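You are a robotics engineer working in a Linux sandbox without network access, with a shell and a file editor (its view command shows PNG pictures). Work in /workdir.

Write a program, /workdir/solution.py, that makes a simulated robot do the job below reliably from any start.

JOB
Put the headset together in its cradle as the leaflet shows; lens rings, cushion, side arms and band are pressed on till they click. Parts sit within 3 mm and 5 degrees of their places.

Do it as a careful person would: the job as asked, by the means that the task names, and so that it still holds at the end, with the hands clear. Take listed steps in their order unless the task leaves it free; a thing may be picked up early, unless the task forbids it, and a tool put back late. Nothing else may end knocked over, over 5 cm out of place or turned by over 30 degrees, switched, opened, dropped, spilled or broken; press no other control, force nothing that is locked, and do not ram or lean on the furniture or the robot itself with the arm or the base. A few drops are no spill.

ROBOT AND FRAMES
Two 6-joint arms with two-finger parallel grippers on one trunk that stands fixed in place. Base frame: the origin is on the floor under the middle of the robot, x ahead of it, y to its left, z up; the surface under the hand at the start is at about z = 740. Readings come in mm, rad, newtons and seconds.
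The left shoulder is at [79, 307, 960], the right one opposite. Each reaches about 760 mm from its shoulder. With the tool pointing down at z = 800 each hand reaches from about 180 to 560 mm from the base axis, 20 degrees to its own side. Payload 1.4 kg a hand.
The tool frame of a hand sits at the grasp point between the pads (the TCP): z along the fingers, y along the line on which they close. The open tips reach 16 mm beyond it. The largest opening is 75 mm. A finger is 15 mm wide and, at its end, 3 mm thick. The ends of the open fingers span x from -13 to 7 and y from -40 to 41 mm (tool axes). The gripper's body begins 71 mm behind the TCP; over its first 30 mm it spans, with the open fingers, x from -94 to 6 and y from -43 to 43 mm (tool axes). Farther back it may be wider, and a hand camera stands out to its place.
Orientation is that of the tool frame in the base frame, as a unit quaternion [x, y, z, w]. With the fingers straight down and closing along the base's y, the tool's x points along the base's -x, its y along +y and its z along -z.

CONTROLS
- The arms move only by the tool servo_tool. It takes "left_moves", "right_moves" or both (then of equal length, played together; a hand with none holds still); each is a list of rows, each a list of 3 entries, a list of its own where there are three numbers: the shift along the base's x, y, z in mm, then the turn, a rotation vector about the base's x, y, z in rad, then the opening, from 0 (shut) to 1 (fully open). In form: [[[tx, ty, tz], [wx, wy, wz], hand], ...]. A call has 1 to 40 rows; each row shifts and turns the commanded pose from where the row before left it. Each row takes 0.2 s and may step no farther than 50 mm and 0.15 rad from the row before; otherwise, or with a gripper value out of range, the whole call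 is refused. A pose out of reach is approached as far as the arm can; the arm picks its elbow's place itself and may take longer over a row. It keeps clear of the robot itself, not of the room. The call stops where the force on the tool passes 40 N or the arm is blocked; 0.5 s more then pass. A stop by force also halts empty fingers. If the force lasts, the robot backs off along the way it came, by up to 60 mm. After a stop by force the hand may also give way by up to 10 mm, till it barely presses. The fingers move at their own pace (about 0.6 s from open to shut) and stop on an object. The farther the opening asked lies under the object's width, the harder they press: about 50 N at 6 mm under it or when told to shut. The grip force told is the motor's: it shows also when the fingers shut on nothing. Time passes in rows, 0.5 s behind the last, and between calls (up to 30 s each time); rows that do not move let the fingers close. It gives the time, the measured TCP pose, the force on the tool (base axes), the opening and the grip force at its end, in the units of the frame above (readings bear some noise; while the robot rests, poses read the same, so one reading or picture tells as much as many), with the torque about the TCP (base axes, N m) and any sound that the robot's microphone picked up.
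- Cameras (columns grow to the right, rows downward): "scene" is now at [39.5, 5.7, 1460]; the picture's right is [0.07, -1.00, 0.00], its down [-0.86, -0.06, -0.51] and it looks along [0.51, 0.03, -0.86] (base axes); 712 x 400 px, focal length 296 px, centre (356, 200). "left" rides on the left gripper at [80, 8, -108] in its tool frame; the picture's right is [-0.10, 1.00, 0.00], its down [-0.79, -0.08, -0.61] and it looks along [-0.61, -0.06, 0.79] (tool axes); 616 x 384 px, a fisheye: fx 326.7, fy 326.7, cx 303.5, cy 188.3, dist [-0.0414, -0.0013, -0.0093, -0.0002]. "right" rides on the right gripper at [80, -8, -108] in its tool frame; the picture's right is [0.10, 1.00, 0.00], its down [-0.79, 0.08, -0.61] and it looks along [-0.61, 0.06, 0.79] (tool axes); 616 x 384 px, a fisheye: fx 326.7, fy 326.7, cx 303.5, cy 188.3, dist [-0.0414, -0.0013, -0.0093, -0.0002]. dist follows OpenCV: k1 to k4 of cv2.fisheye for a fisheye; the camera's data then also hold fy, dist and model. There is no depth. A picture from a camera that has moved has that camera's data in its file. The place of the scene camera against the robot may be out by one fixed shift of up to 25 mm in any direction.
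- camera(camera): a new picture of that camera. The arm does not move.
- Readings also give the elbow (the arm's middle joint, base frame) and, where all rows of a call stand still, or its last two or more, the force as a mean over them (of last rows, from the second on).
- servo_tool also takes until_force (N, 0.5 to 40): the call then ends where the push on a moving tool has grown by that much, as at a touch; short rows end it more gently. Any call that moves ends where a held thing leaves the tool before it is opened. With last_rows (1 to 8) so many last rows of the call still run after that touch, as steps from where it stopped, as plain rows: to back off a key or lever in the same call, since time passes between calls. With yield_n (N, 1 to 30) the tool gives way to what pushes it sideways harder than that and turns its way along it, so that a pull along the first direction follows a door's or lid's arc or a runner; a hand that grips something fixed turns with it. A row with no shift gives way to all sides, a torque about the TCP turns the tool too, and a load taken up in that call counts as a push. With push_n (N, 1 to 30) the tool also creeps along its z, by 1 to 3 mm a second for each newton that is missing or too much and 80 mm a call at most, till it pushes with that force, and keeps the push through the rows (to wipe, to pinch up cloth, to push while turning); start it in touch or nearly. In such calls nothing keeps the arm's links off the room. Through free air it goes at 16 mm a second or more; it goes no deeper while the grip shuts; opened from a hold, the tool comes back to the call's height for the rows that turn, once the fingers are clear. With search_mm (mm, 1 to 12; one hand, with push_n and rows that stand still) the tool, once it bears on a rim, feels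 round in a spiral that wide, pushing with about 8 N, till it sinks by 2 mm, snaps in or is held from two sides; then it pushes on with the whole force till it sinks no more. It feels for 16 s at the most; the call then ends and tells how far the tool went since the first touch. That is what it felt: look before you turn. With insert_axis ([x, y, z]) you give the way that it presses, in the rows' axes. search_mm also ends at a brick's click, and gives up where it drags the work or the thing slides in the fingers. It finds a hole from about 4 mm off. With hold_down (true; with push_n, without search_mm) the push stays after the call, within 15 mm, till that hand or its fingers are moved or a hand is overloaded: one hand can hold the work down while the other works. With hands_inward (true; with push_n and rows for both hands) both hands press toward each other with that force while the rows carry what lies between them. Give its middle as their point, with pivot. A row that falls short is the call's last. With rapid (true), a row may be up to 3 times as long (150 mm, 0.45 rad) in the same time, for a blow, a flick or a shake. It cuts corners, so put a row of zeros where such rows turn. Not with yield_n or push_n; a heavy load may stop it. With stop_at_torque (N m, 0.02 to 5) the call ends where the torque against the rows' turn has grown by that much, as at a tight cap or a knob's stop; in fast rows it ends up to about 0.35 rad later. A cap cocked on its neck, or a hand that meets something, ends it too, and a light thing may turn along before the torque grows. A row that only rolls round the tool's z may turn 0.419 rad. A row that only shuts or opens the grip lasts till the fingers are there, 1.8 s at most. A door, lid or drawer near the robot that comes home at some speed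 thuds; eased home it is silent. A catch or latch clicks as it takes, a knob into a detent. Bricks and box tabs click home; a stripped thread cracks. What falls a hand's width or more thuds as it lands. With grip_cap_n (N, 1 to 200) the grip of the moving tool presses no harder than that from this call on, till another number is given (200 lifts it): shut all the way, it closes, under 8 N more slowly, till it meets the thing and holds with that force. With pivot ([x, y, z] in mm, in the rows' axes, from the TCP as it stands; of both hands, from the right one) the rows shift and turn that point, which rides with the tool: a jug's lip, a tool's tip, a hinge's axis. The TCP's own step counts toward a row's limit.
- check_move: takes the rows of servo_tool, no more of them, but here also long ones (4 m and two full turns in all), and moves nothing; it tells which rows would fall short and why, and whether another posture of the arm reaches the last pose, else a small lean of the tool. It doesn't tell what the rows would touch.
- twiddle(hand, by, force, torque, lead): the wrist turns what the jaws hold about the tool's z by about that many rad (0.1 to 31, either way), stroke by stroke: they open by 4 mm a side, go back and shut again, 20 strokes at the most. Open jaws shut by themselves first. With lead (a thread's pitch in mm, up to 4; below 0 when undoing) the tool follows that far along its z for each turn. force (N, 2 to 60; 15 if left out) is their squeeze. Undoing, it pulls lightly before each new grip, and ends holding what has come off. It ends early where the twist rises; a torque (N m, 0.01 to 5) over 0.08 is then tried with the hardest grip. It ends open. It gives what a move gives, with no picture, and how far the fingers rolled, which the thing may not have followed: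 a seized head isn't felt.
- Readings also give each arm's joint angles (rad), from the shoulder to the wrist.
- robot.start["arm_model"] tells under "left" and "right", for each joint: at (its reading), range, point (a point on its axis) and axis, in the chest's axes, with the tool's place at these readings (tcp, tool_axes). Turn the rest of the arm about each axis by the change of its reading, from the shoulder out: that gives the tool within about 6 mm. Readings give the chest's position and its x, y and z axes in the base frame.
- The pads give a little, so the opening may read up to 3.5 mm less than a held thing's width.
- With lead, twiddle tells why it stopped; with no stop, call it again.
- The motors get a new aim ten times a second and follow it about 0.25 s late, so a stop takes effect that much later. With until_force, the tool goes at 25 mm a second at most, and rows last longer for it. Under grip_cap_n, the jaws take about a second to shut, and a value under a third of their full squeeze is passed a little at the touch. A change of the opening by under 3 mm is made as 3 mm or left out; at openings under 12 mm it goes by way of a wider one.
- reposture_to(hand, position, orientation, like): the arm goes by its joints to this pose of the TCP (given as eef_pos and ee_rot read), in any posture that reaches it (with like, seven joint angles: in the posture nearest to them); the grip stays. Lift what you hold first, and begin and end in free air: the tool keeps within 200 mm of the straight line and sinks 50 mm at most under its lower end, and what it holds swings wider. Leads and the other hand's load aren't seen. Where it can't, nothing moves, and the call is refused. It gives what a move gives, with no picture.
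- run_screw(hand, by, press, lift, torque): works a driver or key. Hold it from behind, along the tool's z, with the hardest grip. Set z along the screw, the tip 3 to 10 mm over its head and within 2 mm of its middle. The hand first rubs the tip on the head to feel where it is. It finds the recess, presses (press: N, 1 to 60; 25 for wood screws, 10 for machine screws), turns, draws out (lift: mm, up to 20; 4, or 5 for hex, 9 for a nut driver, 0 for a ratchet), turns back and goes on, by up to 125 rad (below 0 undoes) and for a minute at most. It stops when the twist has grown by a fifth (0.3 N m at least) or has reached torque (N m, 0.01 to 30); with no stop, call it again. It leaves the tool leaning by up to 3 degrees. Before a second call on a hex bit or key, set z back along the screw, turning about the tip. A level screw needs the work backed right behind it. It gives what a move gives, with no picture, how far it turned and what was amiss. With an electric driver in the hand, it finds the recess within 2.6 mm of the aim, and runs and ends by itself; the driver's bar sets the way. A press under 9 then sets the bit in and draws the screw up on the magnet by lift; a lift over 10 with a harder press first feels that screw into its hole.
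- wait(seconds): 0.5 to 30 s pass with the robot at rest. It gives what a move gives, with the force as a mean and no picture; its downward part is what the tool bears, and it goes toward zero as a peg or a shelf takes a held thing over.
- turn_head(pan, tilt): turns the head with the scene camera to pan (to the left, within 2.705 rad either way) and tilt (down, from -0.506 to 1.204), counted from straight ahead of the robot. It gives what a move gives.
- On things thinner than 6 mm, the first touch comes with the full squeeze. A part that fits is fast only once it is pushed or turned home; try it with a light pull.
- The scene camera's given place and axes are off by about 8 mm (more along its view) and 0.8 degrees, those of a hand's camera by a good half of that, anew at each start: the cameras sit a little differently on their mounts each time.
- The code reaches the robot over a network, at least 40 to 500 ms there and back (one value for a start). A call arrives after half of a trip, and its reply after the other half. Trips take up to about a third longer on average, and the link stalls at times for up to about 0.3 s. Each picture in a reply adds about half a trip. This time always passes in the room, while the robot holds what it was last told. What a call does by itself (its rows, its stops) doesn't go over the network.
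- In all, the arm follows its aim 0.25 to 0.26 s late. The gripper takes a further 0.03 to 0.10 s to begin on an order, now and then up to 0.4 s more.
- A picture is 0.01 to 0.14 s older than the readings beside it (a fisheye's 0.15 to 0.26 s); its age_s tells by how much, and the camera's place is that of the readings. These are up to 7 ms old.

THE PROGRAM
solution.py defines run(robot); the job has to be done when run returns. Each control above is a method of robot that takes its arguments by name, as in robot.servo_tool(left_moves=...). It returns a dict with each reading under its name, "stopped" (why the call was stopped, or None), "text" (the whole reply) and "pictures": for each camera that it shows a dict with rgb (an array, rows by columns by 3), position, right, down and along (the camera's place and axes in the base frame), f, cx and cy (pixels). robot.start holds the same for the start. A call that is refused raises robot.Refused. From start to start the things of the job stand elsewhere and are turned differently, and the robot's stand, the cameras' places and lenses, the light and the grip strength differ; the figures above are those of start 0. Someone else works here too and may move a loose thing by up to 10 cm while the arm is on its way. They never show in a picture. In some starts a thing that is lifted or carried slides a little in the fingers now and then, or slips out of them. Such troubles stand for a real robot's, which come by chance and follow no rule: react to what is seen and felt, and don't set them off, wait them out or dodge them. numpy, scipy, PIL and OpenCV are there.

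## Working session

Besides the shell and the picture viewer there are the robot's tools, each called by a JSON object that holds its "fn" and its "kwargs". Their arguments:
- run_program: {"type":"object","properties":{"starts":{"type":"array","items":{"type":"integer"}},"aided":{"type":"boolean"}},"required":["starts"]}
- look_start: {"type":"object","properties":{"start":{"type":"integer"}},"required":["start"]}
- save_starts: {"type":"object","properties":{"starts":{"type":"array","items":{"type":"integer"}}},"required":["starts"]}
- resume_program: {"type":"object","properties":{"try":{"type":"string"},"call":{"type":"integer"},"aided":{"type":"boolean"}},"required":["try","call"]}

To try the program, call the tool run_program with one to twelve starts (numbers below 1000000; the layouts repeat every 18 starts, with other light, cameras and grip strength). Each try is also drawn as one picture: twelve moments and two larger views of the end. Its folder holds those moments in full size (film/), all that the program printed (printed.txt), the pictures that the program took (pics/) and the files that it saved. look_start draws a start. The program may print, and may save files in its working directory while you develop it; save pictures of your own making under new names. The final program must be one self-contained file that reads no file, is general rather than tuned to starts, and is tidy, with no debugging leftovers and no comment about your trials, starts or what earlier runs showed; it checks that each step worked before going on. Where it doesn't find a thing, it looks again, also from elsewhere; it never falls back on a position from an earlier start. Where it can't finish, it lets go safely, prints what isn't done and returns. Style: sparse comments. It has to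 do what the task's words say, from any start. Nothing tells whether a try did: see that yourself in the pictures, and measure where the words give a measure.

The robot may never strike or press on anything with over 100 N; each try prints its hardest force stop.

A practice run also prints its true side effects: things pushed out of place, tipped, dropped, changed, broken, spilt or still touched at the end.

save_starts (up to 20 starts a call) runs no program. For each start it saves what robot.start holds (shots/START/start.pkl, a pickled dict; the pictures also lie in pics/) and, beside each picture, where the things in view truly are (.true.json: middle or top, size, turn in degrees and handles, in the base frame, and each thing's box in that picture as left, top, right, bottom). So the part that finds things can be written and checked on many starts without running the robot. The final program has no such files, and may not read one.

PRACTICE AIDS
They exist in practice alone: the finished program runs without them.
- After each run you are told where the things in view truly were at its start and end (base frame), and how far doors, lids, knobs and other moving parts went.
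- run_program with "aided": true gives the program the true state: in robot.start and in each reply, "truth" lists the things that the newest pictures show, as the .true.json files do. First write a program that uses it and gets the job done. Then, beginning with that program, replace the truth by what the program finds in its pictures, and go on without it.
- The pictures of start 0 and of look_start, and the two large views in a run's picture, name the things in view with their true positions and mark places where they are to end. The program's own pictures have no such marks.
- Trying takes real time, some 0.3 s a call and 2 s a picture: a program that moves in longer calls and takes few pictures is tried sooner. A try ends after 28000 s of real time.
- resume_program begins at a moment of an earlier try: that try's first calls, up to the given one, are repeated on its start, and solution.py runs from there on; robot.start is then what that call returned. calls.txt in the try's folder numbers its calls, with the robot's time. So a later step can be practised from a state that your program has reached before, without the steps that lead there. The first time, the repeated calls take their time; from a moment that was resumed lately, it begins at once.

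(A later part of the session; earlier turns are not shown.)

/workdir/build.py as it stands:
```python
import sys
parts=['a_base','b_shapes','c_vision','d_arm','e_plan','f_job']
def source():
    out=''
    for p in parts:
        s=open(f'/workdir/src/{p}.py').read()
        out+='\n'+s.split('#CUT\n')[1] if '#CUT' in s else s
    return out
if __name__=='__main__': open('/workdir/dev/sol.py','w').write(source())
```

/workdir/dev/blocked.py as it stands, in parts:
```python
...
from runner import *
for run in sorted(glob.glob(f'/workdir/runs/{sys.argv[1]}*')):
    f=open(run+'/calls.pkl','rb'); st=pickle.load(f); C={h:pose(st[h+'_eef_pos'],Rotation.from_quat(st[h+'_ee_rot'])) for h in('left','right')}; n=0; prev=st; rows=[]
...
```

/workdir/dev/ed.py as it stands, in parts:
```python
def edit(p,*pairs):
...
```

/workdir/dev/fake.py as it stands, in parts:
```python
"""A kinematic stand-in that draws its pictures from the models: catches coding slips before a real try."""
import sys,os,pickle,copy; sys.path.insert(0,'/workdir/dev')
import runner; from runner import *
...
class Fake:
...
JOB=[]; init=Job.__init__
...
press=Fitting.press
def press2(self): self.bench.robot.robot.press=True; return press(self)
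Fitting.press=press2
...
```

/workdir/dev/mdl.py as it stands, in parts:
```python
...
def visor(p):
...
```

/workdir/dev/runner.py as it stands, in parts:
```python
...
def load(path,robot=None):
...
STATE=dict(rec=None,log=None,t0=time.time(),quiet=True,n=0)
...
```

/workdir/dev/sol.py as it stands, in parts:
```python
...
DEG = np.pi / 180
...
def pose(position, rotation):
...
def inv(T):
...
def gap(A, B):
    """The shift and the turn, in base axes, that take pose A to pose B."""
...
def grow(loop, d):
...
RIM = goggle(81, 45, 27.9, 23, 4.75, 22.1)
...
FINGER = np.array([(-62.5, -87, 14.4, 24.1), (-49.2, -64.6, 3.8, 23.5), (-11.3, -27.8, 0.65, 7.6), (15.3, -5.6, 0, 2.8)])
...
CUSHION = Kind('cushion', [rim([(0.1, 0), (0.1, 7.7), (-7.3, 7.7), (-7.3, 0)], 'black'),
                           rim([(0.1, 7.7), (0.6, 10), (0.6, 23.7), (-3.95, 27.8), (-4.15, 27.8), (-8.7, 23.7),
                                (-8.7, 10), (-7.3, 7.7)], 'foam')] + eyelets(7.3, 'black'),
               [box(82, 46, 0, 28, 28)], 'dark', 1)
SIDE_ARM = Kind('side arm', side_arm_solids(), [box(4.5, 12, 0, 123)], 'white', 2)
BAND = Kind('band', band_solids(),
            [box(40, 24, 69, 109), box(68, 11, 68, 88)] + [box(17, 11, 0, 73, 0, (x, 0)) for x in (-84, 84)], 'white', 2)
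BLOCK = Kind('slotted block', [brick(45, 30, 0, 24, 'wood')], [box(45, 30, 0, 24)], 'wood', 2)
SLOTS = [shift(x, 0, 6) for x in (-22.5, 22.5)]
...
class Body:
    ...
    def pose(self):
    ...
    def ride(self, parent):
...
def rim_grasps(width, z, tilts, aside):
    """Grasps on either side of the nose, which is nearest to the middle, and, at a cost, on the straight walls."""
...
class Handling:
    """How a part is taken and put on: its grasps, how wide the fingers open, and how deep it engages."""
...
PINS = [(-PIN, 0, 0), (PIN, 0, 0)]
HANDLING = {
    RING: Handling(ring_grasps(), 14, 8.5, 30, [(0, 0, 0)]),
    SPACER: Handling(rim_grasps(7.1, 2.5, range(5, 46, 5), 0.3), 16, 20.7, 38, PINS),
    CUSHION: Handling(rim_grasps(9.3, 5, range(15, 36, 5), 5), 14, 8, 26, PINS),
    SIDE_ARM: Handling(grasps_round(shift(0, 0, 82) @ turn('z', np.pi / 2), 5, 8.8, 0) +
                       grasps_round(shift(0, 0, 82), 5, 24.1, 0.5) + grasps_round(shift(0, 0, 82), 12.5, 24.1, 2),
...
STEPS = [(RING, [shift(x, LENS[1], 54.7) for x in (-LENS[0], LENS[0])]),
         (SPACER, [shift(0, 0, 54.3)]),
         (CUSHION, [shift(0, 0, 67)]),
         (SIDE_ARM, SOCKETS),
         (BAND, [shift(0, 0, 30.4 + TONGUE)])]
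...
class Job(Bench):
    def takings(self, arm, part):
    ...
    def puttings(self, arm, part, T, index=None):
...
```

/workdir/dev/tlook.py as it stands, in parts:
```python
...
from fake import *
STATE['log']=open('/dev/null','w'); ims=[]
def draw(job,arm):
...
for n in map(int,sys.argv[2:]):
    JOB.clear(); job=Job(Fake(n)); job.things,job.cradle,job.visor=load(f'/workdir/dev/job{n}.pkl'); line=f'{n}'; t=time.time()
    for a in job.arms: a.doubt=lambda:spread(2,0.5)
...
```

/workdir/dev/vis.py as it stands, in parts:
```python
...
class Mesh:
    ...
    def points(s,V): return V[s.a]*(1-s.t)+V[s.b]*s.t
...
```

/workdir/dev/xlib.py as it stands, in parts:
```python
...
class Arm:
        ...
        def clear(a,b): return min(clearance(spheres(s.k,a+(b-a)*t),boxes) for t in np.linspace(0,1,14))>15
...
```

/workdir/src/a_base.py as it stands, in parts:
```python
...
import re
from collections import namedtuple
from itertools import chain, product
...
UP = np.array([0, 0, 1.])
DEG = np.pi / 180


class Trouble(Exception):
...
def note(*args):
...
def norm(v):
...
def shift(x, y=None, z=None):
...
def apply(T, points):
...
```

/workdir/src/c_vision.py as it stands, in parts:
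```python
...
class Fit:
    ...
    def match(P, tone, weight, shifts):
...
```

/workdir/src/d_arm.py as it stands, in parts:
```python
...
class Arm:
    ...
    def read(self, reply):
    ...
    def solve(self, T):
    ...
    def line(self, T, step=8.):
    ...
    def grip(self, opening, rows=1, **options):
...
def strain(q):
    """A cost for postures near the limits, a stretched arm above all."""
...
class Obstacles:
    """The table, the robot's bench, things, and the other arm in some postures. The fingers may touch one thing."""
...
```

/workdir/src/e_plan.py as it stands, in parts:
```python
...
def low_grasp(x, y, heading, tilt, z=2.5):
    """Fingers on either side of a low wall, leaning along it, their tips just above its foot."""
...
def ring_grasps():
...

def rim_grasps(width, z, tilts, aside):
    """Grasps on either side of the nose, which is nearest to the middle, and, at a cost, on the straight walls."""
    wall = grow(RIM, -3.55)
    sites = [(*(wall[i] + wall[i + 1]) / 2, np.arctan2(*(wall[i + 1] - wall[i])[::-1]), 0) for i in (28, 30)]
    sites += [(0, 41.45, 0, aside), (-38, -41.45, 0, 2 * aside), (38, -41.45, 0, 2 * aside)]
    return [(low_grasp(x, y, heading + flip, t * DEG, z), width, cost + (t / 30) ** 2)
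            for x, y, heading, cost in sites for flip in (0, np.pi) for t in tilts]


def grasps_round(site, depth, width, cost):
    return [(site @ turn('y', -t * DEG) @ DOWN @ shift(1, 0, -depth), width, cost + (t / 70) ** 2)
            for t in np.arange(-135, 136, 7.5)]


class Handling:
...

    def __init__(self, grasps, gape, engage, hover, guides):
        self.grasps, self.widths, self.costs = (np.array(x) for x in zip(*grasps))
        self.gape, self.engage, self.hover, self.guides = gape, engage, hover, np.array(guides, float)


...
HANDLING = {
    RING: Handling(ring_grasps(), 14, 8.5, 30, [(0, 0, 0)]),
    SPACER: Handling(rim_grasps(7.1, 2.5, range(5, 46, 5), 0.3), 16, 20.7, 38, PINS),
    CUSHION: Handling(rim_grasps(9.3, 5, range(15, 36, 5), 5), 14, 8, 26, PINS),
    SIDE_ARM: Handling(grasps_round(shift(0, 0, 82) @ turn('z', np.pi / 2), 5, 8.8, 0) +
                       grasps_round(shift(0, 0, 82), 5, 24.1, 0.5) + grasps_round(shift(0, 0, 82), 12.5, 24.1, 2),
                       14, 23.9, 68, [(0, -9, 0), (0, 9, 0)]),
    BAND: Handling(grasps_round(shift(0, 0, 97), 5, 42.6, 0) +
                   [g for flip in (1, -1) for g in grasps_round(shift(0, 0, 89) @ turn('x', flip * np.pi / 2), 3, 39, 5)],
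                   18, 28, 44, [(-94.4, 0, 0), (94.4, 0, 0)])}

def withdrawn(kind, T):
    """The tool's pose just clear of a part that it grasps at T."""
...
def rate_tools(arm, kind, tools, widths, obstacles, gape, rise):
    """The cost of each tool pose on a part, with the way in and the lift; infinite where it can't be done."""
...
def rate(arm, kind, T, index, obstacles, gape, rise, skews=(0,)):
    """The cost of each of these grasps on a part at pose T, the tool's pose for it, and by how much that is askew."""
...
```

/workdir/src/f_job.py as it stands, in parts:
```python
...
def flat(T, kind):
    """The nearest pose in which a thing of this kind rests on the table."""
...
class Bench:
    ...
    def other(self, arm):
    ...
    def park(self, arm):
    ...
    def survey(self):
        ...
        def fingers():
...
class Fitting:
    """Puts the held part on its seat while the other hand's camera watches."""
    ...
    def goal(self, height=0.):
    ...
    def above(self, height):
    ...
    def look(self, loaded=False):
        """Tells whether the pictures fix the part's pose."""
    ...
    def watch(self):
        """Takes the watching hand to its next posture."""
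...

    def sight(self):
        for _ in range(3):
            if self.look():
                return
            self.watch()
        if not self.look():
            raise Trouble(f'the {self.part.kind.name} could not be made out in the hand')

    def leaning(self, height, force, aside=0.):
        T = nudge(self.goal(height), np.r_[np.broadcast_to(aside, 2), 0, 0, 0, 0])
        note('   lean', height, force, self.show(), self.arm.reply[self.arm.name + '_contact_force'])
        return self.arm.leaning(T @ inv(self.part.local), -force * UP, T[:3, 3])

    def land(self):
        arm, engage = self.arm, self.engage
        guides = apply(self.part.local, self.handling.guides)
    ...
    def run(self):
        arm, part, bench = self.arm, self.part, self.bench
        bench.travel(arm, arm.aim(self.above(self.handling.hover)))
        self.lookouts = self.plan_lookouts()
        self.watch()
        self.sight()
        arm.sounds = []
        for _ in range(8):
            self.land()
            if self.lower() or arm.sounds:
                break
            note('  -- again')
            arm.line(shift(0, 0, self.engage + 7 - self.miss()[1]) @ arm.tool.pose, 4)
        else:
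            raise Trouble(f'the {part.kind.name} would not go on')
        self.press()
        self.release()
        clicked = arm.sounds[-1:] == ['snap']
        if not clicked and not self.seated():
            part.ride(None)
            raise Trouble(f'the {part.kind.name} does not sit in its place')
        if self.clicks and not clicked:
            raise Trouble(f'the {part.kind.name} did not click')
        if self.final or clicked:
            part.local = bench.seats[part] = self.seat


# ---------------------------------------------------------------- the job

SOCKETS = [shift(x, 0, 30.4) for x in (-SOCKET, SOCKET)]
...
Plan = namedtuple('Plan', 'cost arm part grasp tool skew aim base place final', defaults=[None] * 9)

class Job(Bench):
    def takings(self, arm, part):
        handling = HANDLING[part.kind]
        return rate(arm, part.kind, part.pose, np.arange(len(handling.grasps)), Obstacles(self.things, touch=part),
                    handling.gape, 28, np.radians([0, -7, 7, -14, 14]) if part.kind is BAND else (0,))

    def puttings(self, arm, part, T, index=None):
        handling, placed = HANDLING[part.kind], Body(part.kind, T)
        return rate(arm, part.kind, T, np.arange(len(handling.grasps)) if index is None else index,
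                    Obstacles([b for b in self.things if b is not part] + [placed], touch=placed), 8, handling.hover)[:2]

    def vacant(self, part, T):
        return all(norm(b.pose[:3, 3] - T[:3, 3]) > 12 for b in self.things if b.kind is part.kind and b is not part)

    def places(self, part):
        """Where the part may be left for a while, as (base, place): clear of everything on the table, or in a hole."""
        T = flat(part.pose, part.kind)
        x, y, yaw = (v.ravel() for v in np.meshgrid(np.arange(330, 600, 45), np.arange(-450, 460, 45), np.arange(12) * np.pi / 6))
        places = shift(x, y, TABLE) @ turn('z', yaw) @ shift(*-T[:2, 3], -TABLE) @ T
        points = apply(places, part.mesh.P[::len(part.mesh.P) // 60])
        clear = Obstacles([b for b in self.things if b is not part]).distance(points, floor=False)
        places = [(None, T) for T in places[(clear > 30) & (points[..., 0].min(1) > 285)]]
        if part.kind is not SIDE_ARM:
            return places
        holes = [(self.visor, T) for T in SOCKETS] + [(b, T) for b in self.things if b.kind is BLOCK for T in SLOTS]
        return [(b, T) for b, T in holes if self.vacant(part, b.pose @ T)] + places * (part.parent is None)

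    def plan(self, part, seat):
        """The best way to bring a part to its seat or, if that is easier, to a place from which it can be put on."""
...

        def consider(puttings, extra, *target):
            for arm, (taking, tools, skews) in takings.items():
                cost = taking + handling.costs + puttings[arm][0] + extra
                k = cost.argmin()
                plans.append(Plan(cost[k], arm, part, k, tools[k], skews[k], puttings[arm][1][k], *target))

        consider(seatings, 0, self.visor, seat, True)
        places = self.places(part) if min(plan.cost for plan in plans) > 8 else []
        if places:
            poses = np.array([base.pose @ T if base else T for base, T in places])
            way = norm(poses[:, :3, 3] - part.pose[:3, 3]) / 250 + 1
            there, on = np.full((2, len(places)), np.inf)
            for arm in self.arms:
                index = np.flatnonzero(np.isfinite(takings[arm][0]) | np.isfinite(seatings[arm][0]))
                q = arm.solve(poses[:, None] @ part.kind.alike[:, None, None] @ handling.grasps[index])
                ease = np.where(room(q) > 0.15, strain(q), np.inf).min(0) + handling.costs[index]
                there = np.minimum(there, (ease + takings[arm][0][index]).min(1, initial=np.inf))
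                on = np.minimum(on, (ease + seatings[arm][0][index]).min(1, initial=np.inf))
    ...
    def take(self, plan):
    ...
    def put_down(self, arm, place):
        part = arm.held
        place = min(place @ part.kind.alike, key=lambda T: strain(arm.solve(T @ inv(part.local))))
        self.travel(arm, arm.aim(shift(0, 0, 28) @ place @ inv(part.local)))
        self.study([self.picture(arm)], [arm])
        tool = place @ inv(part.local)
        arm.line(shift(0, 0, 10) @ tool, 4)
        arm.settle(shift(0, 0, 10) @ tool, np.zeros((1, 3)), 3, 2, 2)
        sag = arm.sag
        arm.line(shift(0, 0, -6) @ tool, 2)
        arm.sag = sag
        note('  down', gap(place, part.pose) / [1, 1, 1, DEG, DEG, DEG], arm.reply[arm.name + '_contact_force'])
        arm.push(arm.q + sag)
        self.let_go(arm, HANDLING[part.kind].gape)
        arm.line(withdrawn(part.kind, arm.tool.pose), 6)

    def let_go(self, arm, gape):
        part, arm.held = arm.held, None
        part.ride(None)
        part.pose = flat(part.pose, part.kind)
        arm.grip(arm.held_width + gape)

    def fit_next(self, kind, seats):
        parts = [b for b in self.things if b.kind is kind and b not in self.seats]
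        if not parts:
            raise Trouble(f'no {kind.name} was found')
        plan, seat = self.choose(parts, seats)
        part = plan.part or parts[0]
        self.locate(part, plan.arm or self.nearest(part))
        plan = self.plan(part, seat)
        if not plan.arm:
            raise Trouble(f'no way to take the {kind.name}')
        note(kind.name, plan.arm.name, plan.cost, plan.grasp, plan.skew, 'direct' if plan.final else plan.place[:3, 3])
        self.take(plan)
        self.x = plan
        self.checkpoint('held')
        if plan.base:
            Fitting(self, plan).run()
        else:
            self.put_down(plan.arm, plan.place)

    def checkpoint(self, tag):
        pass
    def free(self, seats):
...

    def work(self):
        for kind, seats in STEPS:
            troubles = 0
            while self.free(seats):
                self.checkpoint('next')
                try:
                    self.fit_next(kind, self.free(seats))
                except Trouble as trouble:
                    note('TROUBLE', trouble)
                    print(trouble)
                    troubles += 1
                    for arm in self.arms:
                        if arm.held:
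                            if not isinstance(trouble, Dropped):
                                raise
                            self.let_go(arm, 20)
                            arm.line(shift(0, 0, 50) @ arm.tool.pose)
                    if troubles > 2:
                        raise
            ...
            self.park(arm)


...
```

```bash
cd /workdir && cat > /tmp/t.py <<'E'
import sys; sys.path.insert(0,'/workdir/dev')
from fake import *
STATE['log']=open('/dev/null','w')
np.set_printoptions(precision=2)
import sol
sol.HANDLING[CUSHION]=Handling(rim_grasps(9.3,5,range(5,56,5),5),14,8,26,PINS)
for n,K,step in ((13,CUSHION,2),(0,CUSHION,2),(10,CUSHION,2),(3,BAND,4),(0,BAND,4),(13,BAND,4)):
    JOB.clear(); job=Job(Fake(n)); job.things,job.cradle,job.visor=load(f'/workdir/dev/job{n}.pkl')
    part=[b for b in job.things if b.kind is K][0]; print(n,K.name,part.pose[:3,3],np.degrees(np.arctan2(*part.pose[1::-1,0])),job.visor.pose[:3,3])
    for a in job.arms:
        t=job.takings(a,part); s=job.puttings(a,part,job.visor.pose@STEPS[step][1][0])[0]
        f=(lambda k:f'{k//22}{"ab"[k%22//11]}{5+5*(k%11)}') if K is CUSHION else (lambda k:f'{k//37}/{k%37*7.5-135:.0f}')
        print('  take',a.name,' '.join(f'{f(k)}:{t[0][k]:.1f}' for k in range(len(s)) if t[0][k]<(99 if K is CUSHION else 9)))
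        if K is CUSHION and n==13 or K is BAND: print('  seat',a.name,' '.join(f'{f(k)}:{s[k]:.1f}' for k in range(len(s)) if s[k]<5 and k<(44 if K is CUSHION else 37)))
E
python3 /tmp/t.py
```

```text
13 cushion [708.98 375.83 740.  ] 140.94989495855302 [608.87  64.5  739.99]
  take left 2b45:4.2
  seat left 0a25:4.1 0a30:1.7 0a35:1.2 0a40:1.0 0a45:0.9 0a50:0.8 0a55:0.8 1b55:4.4
  take right 
  seat right 1b40:2.4 1b45:1.4 1b50:1.1 1b55:1.0
0 cushion [436.73 375.58 740.  ] 139.98843364676898 [501.35 -38.18 739.98]
  take left 0b5:1.3 0b10:1.2 0b15:1.1 0b20:1.1 0b25:1.1 0b30:1.1 0b35:1.1 0b40:1.1 0b45:1.5 1a5:1.2 1a10:1.2 1a15:1.2 1a20:1.2 1a25:1.2 1a30:1.2 1a35:1.2 1a40:1.4 1a45:2.7 1b5:1.4 1b10:1.5 1b15:1.6 1b20:1.7 1b25:1.9 2b5:1.1 2b10:1.1 2b15:1.1 2b20:1.0 2b25:1.1 2b30:1.1 2b35:1.1 2b40:1.1 2b45:1.5 3b5:1.4 3b10:1.3 3b15:1.2 3b20:1.2 3b25:1.2 3b30:1.1 3b35:1.2 3b40:1.4 3b45:1.6 4b5:1.2 4b10:1.2 4b15:1.1 4b20:1.1 4b25:1.1 4b30:1.1 4b35:1.1 4b40:1.1 4b45:1.5
  take right 
10 cushion [568.78 444.09 740.  ] 87.63990894031626 [550.18 116.07 739.98]
  take left 0b25:4.1 0b30:2.5 0b35:2.0 0b40:1.8 0b45:1.9 1a25:2.3 1a30:1.7 1a35:1.4 1a40:1.4 1a45:1.6 2a5:2.2 2a10:1.9 2a15:1.7 2a20:1.6 2a25:1.5 2a30:1.5 2a35:1.5 2a40:1.4 2a45:1.8 2b5:1.9 2b10:2.2 2b15:2.5 2b20:3.1
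  take right 
3 band [ 598.25 -321.39  739.7 ] 83.75921084625328 [497.73  86.33 739.99]
  take left 
  seat left 0/-45:1.7 0/-38:1.6 0/-30:2.0 0/45:2.2 0/52:1.6 0/60:1.5 0/68:1.4 0/75:1.8 0/82:3.0
  take right 0/-45:5.9 0/-38:5.4 0/-30:5.2 0/-22:5.1 0/-15:5.1 0/-8:5.1 0/0:5.1 0/8:5.1 0/15:5.1 0/22:5.1 0/30:5.1 0/38:5.1 0/45:5.1 0/52:5.3 0/60:5.7 0/68:6.4 1/-135:3.2 1/-30:3.6 1/-22:3.4 1/-15:4.7 1/-8:4.7 1/0:4.9 1/8:4.9 1/15:4.8 1/22:4.7 1/30:3.6 1/38:3.1 1/45:3.2 2/-135:3.0 2/-128:3.1 2/-30:3.4 2/-22:3.1 2/-15:3.4 2/-8:4.6 2/0:4.7 2/8:4.8 2/15:4.8 2/22:4.7 2/30:4.6 2/38:3.4 2/45:3.0 2/52:3.1
  seat right 0/60:2.5 0/68:1.6 0/75:1.6
0 band [ 617.14 -506.76  739.82] 71.70012045474773 [501.35 -38.18 739.98]
  take left 
  seat left 0/52:4.0 0/60:1.8 0/68:1.4 0/75:1.6 0/82:2.5
  take right 1/-135:2.1 1/-128:1.7 1/-120:1.7 1/-30:2.3 1/-22:1.6 1/-15:2.9 1/-8:2.9 1/0:3.1 1/8:3.3 1/15:3.4 1/22:3.3 1/30:3.2 1/38:3.0 1/45:2.1 1/52:1.7 1/60:1.7 2/-135:1.5 2/-128:1.4 2/-120:2.0 2/-30:2.4 2/-22:3.0 2/-15:3.0 2/-8:3.1 2/0:3.3 2/8:3.3 2/15:3.2 2/22:3.1 2/30:2.9 2/38:2.8 2/45:1.5 2/52:1.4 2/60:2.0
  seat right 0/-45:2.0 0/-38:1.9 0/-30:2.5 0/45:3.8 0/52:1.9 0/60:1.4 0/68:1.4 0/75:1.7
13 band [ 563.52 -349.26  739.72] 171.9791938594467 [608.87  64.5  739.99]
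  take left 
  seat left 
  take right 0/8:4.9 0/15:1.3 0/22:0.9 0/30:0.7 0/38:0.6 0/45:0.6 0/52:0.7 0/60:0.8 0/68:0.9 0/75:1.7 1/-135:2.9 1/-128:3.1 1/-120:4.8 1/-112:5.2 1/22:4.5 1/30:3.3 1/38:3.0 1/45:2.9 1/52:3.1 1/60:4.8 1/68:5.2
  seat right 
```

```bash
cd /workdir && cat > /tmp/t.py <<'E'
import sys; sys.path.insert(0,'/workdir/dev')
from runner import *
wall=grow(RIM,-3.55); A,B=wall,np.roll(wall,-1,0)
def dist(p):
    d=B-A; t=np.clip(((p[:,None]-A)*d).sum(-1)/(d*d).sum(-1),0,1); return norm(p[:,None]-A-t[...,None]*d).min(1)
def pts(width):
    z,u=np.meshgrid(np.linspace(15.3,-45,46),np.linspace(0,1,25)); z,u=z.ravel(),u.ravel()
    back,inner,outer=(np.interp(z,FINGER[:,0],FINGER[:,k]) for k in (1,2,3))
    x=6.6+u*(back-6.6); one=np.vstack([np.c_[x,inner+width/2,z],np.c_[x,outer+u*(inner+2.5-outer)+width/2,z]]); return np.vstack([one,one*[1,-1,1]])
half=lambda z:np.interp(z,[0,7.7,10,23.7,27.8,28],[3.7,3.7,4.65,4.65,0,-20])
sites = [(*(wall[i] + wall[i + 1]) / 2, np.arctan2(*(wall[i + 1] - wall[i])[::-1])) for i in (28,)]+[(0,41.45,0),(-38,-41.45,0)]
for a in np.radians([25,45,65]): sites.append((53.1+24.35*np.cos(a),17.1+24.35*np.sin(a),np.arctan2(np.cos(a),-np.sin(a))))
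for lift in (8,12):
  print(lift)
  for s in sites:
    for f in (0,np.pi):
        out=[]
        for t in range(0,61,10):
            G=low_grasp(s[0],s[1],s[2]+f,t*DEG,lift); r=[]
            for w in (9.3,9.3+14):
                p=apply(G,pts(w)); r.append((dist(p[:,:2])-half(p[:,2])).min())
            out.append('%4.1f/%4.1f'%tuple(r))
        print(np.round(s[:2]),int(f),' '.join(out))
E
python3 /tmp/t.py
```

```text
8
[-16. -30.] 0 -4.5/-2.9 -1.9/ 1.8 -0.0/ 5.0 -0.0/ 5.4 -1.5/ 2.9 -4.3/-0.6 -4.6/-4.3
[-16. -30.] 3 -4.5/-1.1 -1.9/ 2.5 -0.0/ 5.0 -0.0/ 4.6 -1.5/ 1.4 -4.3/-3.4 -4.6/-4.6
[ 0. 41.] 0  0.1/ 7.1 -0.0/ 7.0 -0.0/ 7.0 -0.0/ 7.0 -0.0/ 7.0 -0.0/ 7.0 -0.0/ 7.0
[ 0. 41.] 3  0.1/ 7.1 -0.0/ 7.0 -0.0/ 7.0 -0.0/ 7.0 -0.0/ 7.0 -0.0/ 7.0 -0.0/ 7.0
[-38. -41.] 0 -4.6/-2.1 -2.9/ 1.4 -0.4/ 4.0 -0.0/ 5.8 -0.0/ 7.0 -0.0/ 6.7 -2.3/ 2.6
[-38. -41.] 3 -0.3/ 6.4 -0.0/ 7.0 -0.0/ 6.1 -0.1/ 4.3 -2.6/ 1.8 -4.5/-1.7 -4.6/-4.6
[75. 27.] 0 -4.6/-3.8 -4.6/ 0.1 -3.2/ 2.4 -2.6/ 3.7 -3.9/ 2.4 -4.6/ 0.6 -4.6/-2.1
[75. 27.] 3 -4.6/ 0.3 -4.1/ 2.2 -2.8/ 3.5 -2.9/ 2.7 -4.6/ 0.5 -4.6/-3.3 -4.6/-4.5
[70. 34.] 0 -4.6/-2.9 -4.5/ 0.3 -3.1/ 2.5 -2.8/ 2.7 -4.6/ 0.7 -4.6/-2.5 -4.6/-4.5
[70. 34.] 3 -4.6/-2.9 -4.5/ 0.3 -3.1/ 2.5 -2.8/ 2.7 -4.6/ 0.7 -4.6/-2.5 -4.6/-4.5
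[63. 39.] 0 -4.6/ 0.3 -4.1/ 2.2 -2.8/ 3.5 -2.9/ 2.7 -4.6/ 0.5 -4.6/-3.3 -4.6/-4.5
[63. 39.] 3 -4.6/-3.8 -4.6/ 0.1 -3.2/ 2.4 -2.6/ 3.7 -3.9/ 2.4 -4.6/ 0.6 -4.6/-2.1
12
[-16. -30.] 0 -2.9/ 0.4 -0.2/ 4.1 -0.0/ 6.2 -0.0/ 6.9 -0.0/ 5.5 -1.3/ 3.1 -4.3/-1.5
[-16. -30.] 3 -2.9/ 1.5 -0.2/ 4.2 -0.0/ 6.2 -0.0/ 6.8 -0.0/ 4.9 -1.3/ 1.2 -4.3/-4.0
[ 0. 41.] 0 -0.0/ 7.0 -0.0/ 7.0 -0.0/ 7.0 -0.0/ 7.0 -0.0/ 7.0 -0.0/ 7.0 -0.0/ 7.0
[ 0. 41.] 3 -0.0/ 7.0 -0.0/ 7.0 -0.0/ 7.0 -0.0/ 7.0 -0.0/ 7.0 -0.0/ 7.0 -0.0/ 7.0
[-38. -41.] 0 -4.0/ 0.4 -1.2/ 3.1 -0.0/ 5.1 -0.0/ 6.3 -0.0/ 7.0 -0.0/ 7.0 -0.1/ 6.6
[-38. -41.] 3 -0.0/ 7.0 -0.0/ 7.0 -0.0/ 7.0 -0.0/ 5.9 -0.0/ 4.4 -2.3/ 2.0 -4.4/-2.4
[75. 27.] 0 -4.5/-1.0 -3.7/ 1.6 -2.6/ 3.3 -1.9/ 4.3 -2.6/ 3.8 -3.7/ 2.6 -4.6/ 0.5
[75. 27.] 3 -4.6/ 1.6 -3.4/ 3.0 -2.3/ 4.0 -2.0/ 4.0 -2.9/ 2.8 -4.3/ 0.7 -4.6/-3.9
[70. 34.] 0 -4.6/-0.6 -3.8/ 1.8 -2.5/ 3.3 -2.0/ 4.0 -2.7/ 2.8 -4.4/ 0.9 -4.5/-2.9
[70. 34.] 3 -4.6/-0.6 -3.8/ 1.8 -2.5/ 3.3 -2.0/ 4.0 -2.7/ 2.8 -4.4/ 0.9 -4.5/-2.9
[63. 39.] 0 -4.6/ 1.6 -3.4/ 3.0 -2.3/ 4.0 -2.0/ 4.0 -2.9/ 2.8 -4.3/ 0.7 -4.6/-3.9
[63. 39.] 3 -4.5/-1.0 -3.7/ 1.6 -2.6/ 3.3 -1.9/ 4.3 -2.6/ 3.8 -3.7/ 2.6 -4.6/ 0.5
```

```bash
cd /workdir && python3 - <<'E'
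import sys; sys.path.insert(0,'dev'); from ed import edit
s=open('src/e_plan.py').read()
old=s[s.index("def rim_grasps"):s.index("def grasps_round")]
edit('e_plan',(old,'''def rim_grasps(width, low, high, aside):
    """Grasps beside the nose, which is nearest to the middle, and, at a cost, on the other walls."""
    wall = grow(RIM, -3.55)
    sites = [(*(wall[i] + wall[i + 1]) / 2, np.arctan2(*(wall[i + 1] - wall[i])[::-1]), 0, 45) for i in (28, 30)]
    sites += [(x, 41.45, 0, aside + abs(x) / 20, 60) for x in (-25, 0, 25)]
    sites += [(38 * s, -41.45, 0, 2 * aside, 45) for s in (-1, 1)]
    sites += [(70.3 * s, 34.3 * t, -s * t * np.pi / 4, 2 * aside + 2, 40) for s in (-1, 1) for t in (-1, 1)]
    return [(low_grasp(x, y, heading + flip, t * DEG, min(low + (t - 24) ** 2 / 50, high)), width, cost + (t / 30) ** 2)
            for x, y, heading, cost, steepest in sites for flip in (0, np.pi) for t in range(10, steepest + 1, 5)]


'''),
("rim_grasps(7.1, 2.5, range(5, 46, 5), 0.3)","rim_grasps(7.1, 2.5, 2.5, 0.3)"),
("rim_grasps(9.3, 5, range(15, 36, 5), 5)","rim_grasps(9.3, 5, 12, 4)"),
("def __init__(self, grasps, gape, engage, hover, guides):","def __init__(self, grasps, skews, gape, engage, hover, guides):"),
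("        self.gape, self.engage","        self.skews = np.radians(skews)\n        self.gape, self.engage"),
("ring_grasps(), 14,","ring_grasps(), [0], 14,"),
("0.3), 16, 20.7","0.3), [0, -8, 8], 16, 20.7"),
("12, 4), 14, 8","12, 4), [0, -8, 8], 14, 8"),
("                       14, 23.9","                       [0], 14, 23.9"),
("                   18, 28, 44","                   [0, -7, 7, -14, 14], 18, 28, 44"),
)
edit('f_job',("np.radians([0, -7, 7, -14, 14]) if part.kind is BAND else (0,))","handling.skews)"))
E
python3 build.py; (python3 dev/tplan.py 0 3 5 8 9 10 11 & python3 dev/tplan.py 13 14 15; python3 dev/fake.py 1; tail -n 2 runs/fake1/notes.txt; wait)
```

```text
0 |lens r4.8 |lens r4.1 |spac l4.3 |cush l6.4 via None [420. 360.] |cush l3.3 |side r3.7 |side r2.8 |band r9.0 skew-7 2s
13 |lens l6.0 |lens l5.8 |spac l8.8 |cush l16.7 via None [465. 405.] |cush l3.8 |side r10.3 via visor [94.1  0. ] |side l3.8 |side r3.6 |band r9.5 skew-7 3s
14 |lens l6.2 |lens l5.8 |spac l5.0 |cush l4.2 |side l4.3 |side r3.1 |band r7.0 1s
3 |lens l4.4 |lens l3.6 |spac l3.6 |cush l2.5 |side l3.2 |side r3.0 |band r8.9 skew14 2s
15 |lens l3.4 |lens l3.5 |spac l3.5 |cush l2.3 |side l3.3 |side r3.1 |band r6.2 2s
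5 |lens l6.3 |lens l3.8 |spac l3.5 |cush l2.9 |side l4.6 |side r3.0 |band r3.9 2s
8 |lens l4.6 |lens l4.2 |spac l5.0 |cush l3.4 |side r2.8 |side l2.8 |band r3.9 1s
9 |lens l4.4 |lens r7.2 |spac l3.5 |cush l2.3 |side l4.4 |side r3.5 |band r5.8 8s
10 |lens l4.9 |lens l4.6 |spac l3.8 |cush l8.0 via None [465. 405.] |cush l2.9 |side l4.1 |side r3.8 |band r5.6 2s
11 |lens l3.4 |lens l3.8 |spac l3.4 |cush l2.8 |side l3.2 |side r2.8 |band r7.1 via None [ 465. -315.] |band r4.3 2s
[215]   opened [ 0. -0. -0.  0. -0.  0.]
[218] end 102s real, 101s cpu
```

```bash
cd /workdir && python3 - <<'E'
import sys; sys.path.insert(0,'dev'); from ed import edit
s=open('src/f_job.py').read()
edit('a_base',("from collections import namedtuple","from collections import defaultdict, namedtuple"))
edit('f_job',
(s[s.index("    def work(self):"):],'''    def empty_hands(self):
        for arm in self.arms:
            try:
                if arm.held and arm.width > 0.45 * arm.held_width:
                    self.set_aside(arm)
            except Trouble as trouble:
                note('TROUBLE', trouble)
                print(trouble)
            if arm.held:
                self.let_go(arm)
                arm.line(shift(0, 0, 40) @ arm.tool.pose)

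    def work(self):
        for kind, seats in STEPS:
            for _ in range(3 * len(seats) + 4):
                if self.free(seats):
                    self.checkpoint('next')
                    try:
                        self.fit_next(kind, self.free(seats))
                    except Trouble as trouble:
                        note('TROUBLE', trouble)
                        print(trouble)
                        self.empty_hands()
            if self.free(seats):
                break
        for arm in self.arms:
            self.park(arm)
        left = [kind.name for kind, seats in STEPS for _ in self.free(seats)]
        print('Not put on: ' + ', '.join(left) if left else 'The headset is together.')


def run(robot):
    job = Job(robot)
    job.survey()
    job.work()
'''),
("""        self.let_go(arm, HANDLING[part.kind].gape)
        arm.line(withdrawn(part.kind, arm.tool.pose), 6)

    def let_go(self, arm, gape):
        part, arm.held = arm.held, None
        part.ride(None)
        part.pose = flat(part.pose, part.kind)
        arm.grip(arm.held_width + gape)
""","""        self.let_go(arm)
        arm.line(withdrawn(part.kind, arm.tool.pose), 6)

    def let_go(self, arm):
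        part, arm.held = arm.held, None
        part.ride(None)
        part.pose = flat(part.pose, part.kind)
        arm.grip(arm.held_width + HANDLING[part.kind].gape)

    def set_aside(self, arm):
        \"\"\"Leaves the held part wherever that is easiest as it now sits in the fingers.\"\"\"
        part, places = arm.held, self.holes(arm.held) + self.clearings(arm.held)
        arm.line(shift(0, 0, 30) @ arm.tool.pose, 4)
        tools = np.array([base.pose @ T if base else T for base, T in places]) @ part.kind.alike[:, None] @ inv(part.local)
        cost = rate_tools(arm, part.kind, tools, np.full(len(places), arm.width),
                          Obstacles([b for b in self.things if b is not part]), 8, 28)
        cost += norm(tools[..., :3, 3] - arm.tool.pose[:3, 3]) / 100 + [0 if base else 8 for base, _ in places]
        if np.isinf(cost).all():
            raise Trouble(f'no place to leave the {part.kind.name}')
        k, i = np.unravel_index(cost.argmin(), cost.shape)
        self.park(self.other(arm))
        self.bring(Plan(0, arm, part, aim=tools[k, i], base=places[i][0], place=places[i][1], final=False))

    def bring(self, plan):
        if plan.base:
            Fitting(self, plan).run()
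        else:
            self.put_down(plan.arm, plan.aim @ plan.part.local)
"""),
("""        place = min(place @ part.kind.alike, key=lambda T: strain(arm.solve(T @ inv(part.local))))
""","""        place = flat(place, part.kind)
"""),
("""        if plan.base:
            Fitting(self, plan).run()
        else:
            self.put_down(plan.arm, plan.place)

    def checkpoint""","""        self.bring(plan)

    def checkpoint"""),
("""        self.take(plan)
""","""        self.tried[plan.arm, part] += 1.5 * (norm(gap(HANDLING[kind].grasps[plan.grasp], HANDLING[kind].grasps) * SCALE) < 25)
        self.take(plan)
"""),
("""class Job(Bench):
    def takings(self, arm, part):
        handling = HANDLING[part.kind]
        return rate(arm, part.kind, part.pose, np.arange(len(handling.grasps)), Obstacles(self.things, touch=part),
                    handling.gape, 28, handling.skews)
""","""class Job(Bench):
    def __init__(self, robot):
        super().__init__(robot)
        self.tried = defaultdict(float)

    def takings(self, arm, part):
        handling = HANDLING[part.kind]
        cost, tools, skews = rate(arm, part.kind, part.pose, np.arange(len(handling.grasps)),
                                  Obstacles(self.things, touch=part), handling.gape, 28, handling.skews)
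        return cost + self.tried[arm, part], tools, skews
"""),
("""    def places(self, part):
        \"\"\"Where the part may be left for a while, as (base, place): clear of everything on the table, or in a hole.\"\"\"
""","""    def clearings(self, part):
        \"\"\"Where the part may be left on the table, clear of everything, as (base, place).\"\"\"
"""),
("""        places = [(None, T) for T in places[(clear > 30) & (points[..., 0].min(1) > 285)]]
        if part.kind is not SIDE_ARM:
            return places
        holes = [(self.visor, T) for T in SOCKETS] + [(b, T) for b in self.things if b.kind is BLOCK for T in SLOTS]
        return [(b, T) for b, T in holes if self.vacant(part, b.pose @ T)] + places * (part.parent is None)
""","""        return [(None, T) for T in places[(clear > 30) & (points[..., 0].min(1) > 285)]]

    def holes(self, part):
        holes = [(self.visor, T) for T in SOCKETS] + [(b, T) for b in self.things if b.kind is BLOCK for T in SLOTS]
        return [(b, T) for b, T in holes if part.kind is SIDE_ARM and self.vacant(part, b.pose @ T)]
"""),
("""        places = self.places(part) if min(plan.cost for plan in plans) > 8 else []
        if places:
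""","""        places = self.holes(part) + (self.clearings(part) if part.kind is not SIDE_ARM or not part.parent else [])
        if places and min(plan.cost for plan in plans) > 8:
"""),
("""        if self.final or clicked:
            part.local = bench.seats[part] = self.seat
""","""        if self.final or clicked:
            part.local = bench.seats[part] = self.seat
        else:
            bench.tried[arm, part] = 0.
"""),
("""    def sight(self):
        for _ in range(3):
            if self.look():
                return
            self.watch()
        if not self.look():
            raise Trouble(f'the {self.part.kind.name} could not be made out in the hand')
""","""    def sight(self):
        \"\"\"Finds how the part sits in the fingers, and levels it if it has turned in them.\"\"\"
        part = self.part
        for attempt in range(5):
            if not self.look():
                self.watch()
                continue
            obstacles = Obstacles([b for b in self.bench.things if b is not part])
            if norm(gap(self.goal(), part.pose)[3:]) < 8 * DEG:
                return
            if np.isinf(rate_tools(self.arm, part.kind, self.above(0)[None, None], np.r_[self.arm.width], obstacles, 8, 20)):
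                raise Trouble(f'the {part.kind.name} has turned too far in the fingers')
            self.arm.line(self.above(self.handling.hover), 5)
        raise Trouble(f'the {part.kind.name} could not be made out in the hand')
"""),
("""        self.let_go(arm)
        arm.line(withdrawn(part.kind, arm.tool.pose), 6)
""","""        self.let_go(arm)
        arm.line(withdrawn(part.kind, arm.tool.pose), 6)
        self.tried[arm, part] = 0.
"""),
)
edit('a_base',("DEG = np.pi / 180\n","DEG = np.pi / 180\nSCALE = np.repeat([1, 100], 3)\n"))
E
python3 build.py; (python3 dev/fake.py 13 & python3 dev/fake.py 0;  wait); tail -qn 1 runs/fake{0,13}/notes.txt
```

```text
no way to take the side arm
no way to take the side arm
no way to take the side arm
no way to take the side arm
no way to take the side arm
no way to take the side arm
no way to take the side arm
no way to take the side arm
no way to take the side arm
Not put on: side arm, band
The headset is together.
[231] end 81s real, 80s cpu
[193] end 68s real, 67s cpu
```

```bash
cd /workdir && grep -E "direct|right [0-9]|left [0-9]|TROUBLE|refound" runs/fake13/notes.txt | cut -c1-100 | head -24; cat > /tmp/t.py <<'E'
import sys; sys.path.insert(0,'/workdir/dev')
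from runner import *
STATE['log']=sys.stdout
np.set_printoptions(precision=2)
job=load('/workdir/runs/fake13/final.pkl')
for part in [b for b in job.things if b.kind is SIDE_ARM]:
    print(part.pose[:3,3],part in job.seats)
    for a in job.arms:
        t=job.takings(a,part)[0]; f=lambda k:f'{k//37}/{k%37*7.5-135:.0f}'
        print('  take',a.name,' '.join(f'{f(k)}:{t[k]:.1f}' for k in range(len(t)) if t[k]<99))
for S in SOCKETS:
    for a in job.arms:
        t=job.puttings(a,part,job.visor.pose@S)[0]
        print('  seat',(job.visor.pose@S)[:3,3],a.name,' '.join(f'{f(k)}:{t[k]:.1f}' for k in range(len(t)) if t[k]<99))
E
python3 /tmp/t.py
```

```text
[24]   refound lens ring [ 0.17 -0.15 -0.35]
[24] lens ring left 6.02 13 0.00 direct
[49]   refound lens ring [-0.05 -0.04 -0.06]
[49] lens ring left 5.78 13 0.00 direct
[74]   refound spacer [ 0.08 -0.1  -0.12]
[74] spacer left 8.75 143 0.00 direct
[103]   refound cushion [ 0.14  0.04 -0.09]
[103] cushion left 16.70 94 0.00 [465. 405. 740.]
[119]   refound cushion [ 0.06 -0.04 -0.19]
[119] cushion left 3.78 5 0.00 direct
[144]   refound slotted block [ 0.04  0.67 -0.18]
[144] side arm right 9.32 25 0.00 [94.1  0.  30.4]
[174]   refound slotted block [ 1.02 -0.31 -0.41]
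[174] TROUBLE no way to take the side arm
[176]   refound slotted block [ 1.14 -0.32 -0.57]
[176] TROUBLE no way to take the side arm
[178]   refound slotted block [ 0.88 -0.24 -0.35]
[178] TROUBLE no way to take the side arm
[180]   refound slotted block [ 0.73 -0.21 -0.25]
[180] TROUBLE no way to take the side arm
[182]   refound slotted block [ 0.91 -0.25 -0.37]
[182] TROUBLE no way to take the side arm
[186]   refound slotted block [ 0.37 -0.22  0.01]
[186] TROUBLE no way to take the side arm
[ 524.79 -235.53  747.77] False
  take left 1/68:5.1 1/75:3.3 2/68:3.4 2/75:2.7
  take right 0/-22:2.0 0/-15:1.5 0/-8:1.4 0/0:1.7 0/8:1.8 0/15:1.4 0/22:1.2 0/30:1.1 0/38:1.3 0/45:1.5 0/52:1.8 0/60:2.3 1/8:1.8 1/15:1.1 1/22:0.9 1/30:0.8 1/38:0.7 1/45:0.6 1/52:0.6 1/60:0.6 1/68:0.8 1/75:1.9 2/8:1.8 2/15:1.1 2/22:0.8 2/30:0.7 2/38:0.6 2/45:0.6 2/52:0.6 2/60:0.6 2/68:0.8 2/75:1.7
[608.62 -29.7  770.18] True
  take left 0/52:2.4 0/60:1.7 0/68:1.6 0/75:1.6 0/82:1.7
  take right 0/45:3.6 0/52:3.1 0/60:2.9 0/68:1.4 0/75:1.5 0/82:1.6 1/75:4.1 1/82:2.9 2/75:4.8 2/82:2.9
  seat [609.45 158.51 770.27] left 0/30:4.1 0/38:1.8 0/45:1.5 0/52:1.3 0/60:1.3 0/68:1.3 0/75:1.4 0/82:1.7
  seat [609.45 158.51 770.27] right 0/82:6.1
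  seat [608.62 -29.69 770.18] left 0/52:3.1 0/60:1.9 0/68:1.6 0/75:1.6 0/82:1.7
  seat [608.62 -29.69 770.18] right 0/45:2.6 0/52:1.7 0/60:1.5 0/68:1.4 0/75:1.5 0/82:1.6 1/75:4.1 1/82:2.9 2/75:4.8 2/82:2.9
```

```bash
cd /workdir && sed -i "s/def press2(self): self.bench.robot.robot.press=True;/def press2(self): self.bench.robot.robot.press=self.clicks;/" dev/fake.py; cat > dev/sm.py <<'E'
# sm.py RUNPREFIX : one line per step
import sys,glob,re
for d in sorted(glob.glob(f'/workdir/runs/{sys.argv[1]}*'),key=lambda d:int(re.findall(r'start(\d+)',d)[0])):
    out=[]
    for l in open(d+'/notes.txt'):
        m=re.match(r'\[(\d+)\] +(.*)',l)
        if not m: 
            if 'Error' in l: out.append(l.strip()[:80])
            continue
        n,t=m.groups()
        if k:=re.match(r'(lens|spac|cush|side|band)[a-z ]* (l|r)(?:eft|ight) (\S+) (\d+) (\S+) (direct)?',t): out.append(f"|{n} {k[1][:2]}{k[2].upper()}{k[4]}{'' if float(k[5])==0 else 'k'}{'' if k[6] else '~'}")
        elif t.startswith('heard'): out.append(t[6:].replace('snap','s'))
        elif t.startswith('-- again'): out.append('a')
        elif t.startswith('TROUBLE'): out.append(f'<{n} {t[8:]}>')
        elif t.startswith('!!'): out.append('!'+('f' if 'force' in t else 'b' if 'blocked' in t else 'r' if 'reach' in t else 'd'))
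        elif k:=re.match(r'refound .*\[(.*)\]',t):
            v=[float(x) for x in k[1].split()]
            if (v[0]**2+v[1]**2)**.5>22: out.append(f'moved{(v[0]**2+v[1]**2)**.5:.0f}')
        elif k:=re.match(r'seen .*\[(.*)\]$',t):
            v=[abs(float(x)) for x in k[1].split()]
            if max(v[:3])>7 or max(v[3:])>7: out.append(f'slid{max(v[:3]):.0f}mm/{max(v[3:]):.0f}d@{n}')
        elif t.startswith('end'): out.append(f'END{n}')
    print(d.split('start')[1]+':',' '.join(out))
E
python3 dev/sm.py 019 | cut -c1-300
```

```text
0: |24 leR11 s |63 leR9 s |97 spL9 |140 cuL171 <146 the fingers missed the cushion> |148 cuL171 <156 the fingers missed the cushion> |158 cuL171 <165 the fingers missed the cushion> END165
1: |24 leR13 !b s !b |58 leR9 s |97 spR50 |134 cuL9 s |171 siR61 s |213 siR61 s |256 baR25 s END307
2: |24 leL9 s |59 leR10 <62 the lens ring is no longer where it was> moved58 |64 leR11 s |99 spL50 |140 cuL8 slid25mm/27d@155 a !b !b !b !b a !b !b !b a !b !b !b a a !b !b !b a !b !b !b a !b !b !b a <331 the cushion would not go on> END331
3: |26 leL11 s |66 leL9 s |101 spL7 |137 cuL7 s |173 siL62 s pop s |223 siR62 s |263 baR100 <263 no free way for the right arm> |265 baR100 <265 no free way for the right arm> |267 baR100 <267 no free way for the right arm> END267
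4: |24 leL9 s |61 leR12 s !b |96 spL49 |133 cuL8 s |166 siL62 s |206 siR24 <231 the side arm could not be made out in the hand> END231
5: |24 leL10 s |61 leL9 s |95 spL6 |128 cuL90 slid8mm/6d@142 a a a a a a a a <316 the cushion would not go on> END316
6: |24 leR10 s |59 leL10 s |96 spL8 |134 cuL91 a a a a a a a a <310 the cushion would not go on> END310
7: moved138 |26 leR13 !b s !b moved25 |63 leL8 s |96 spL7 |136 cuL7 s |172 siL63 s |218 siR63 s |258 baR27 s !b !b !b !b END309
```

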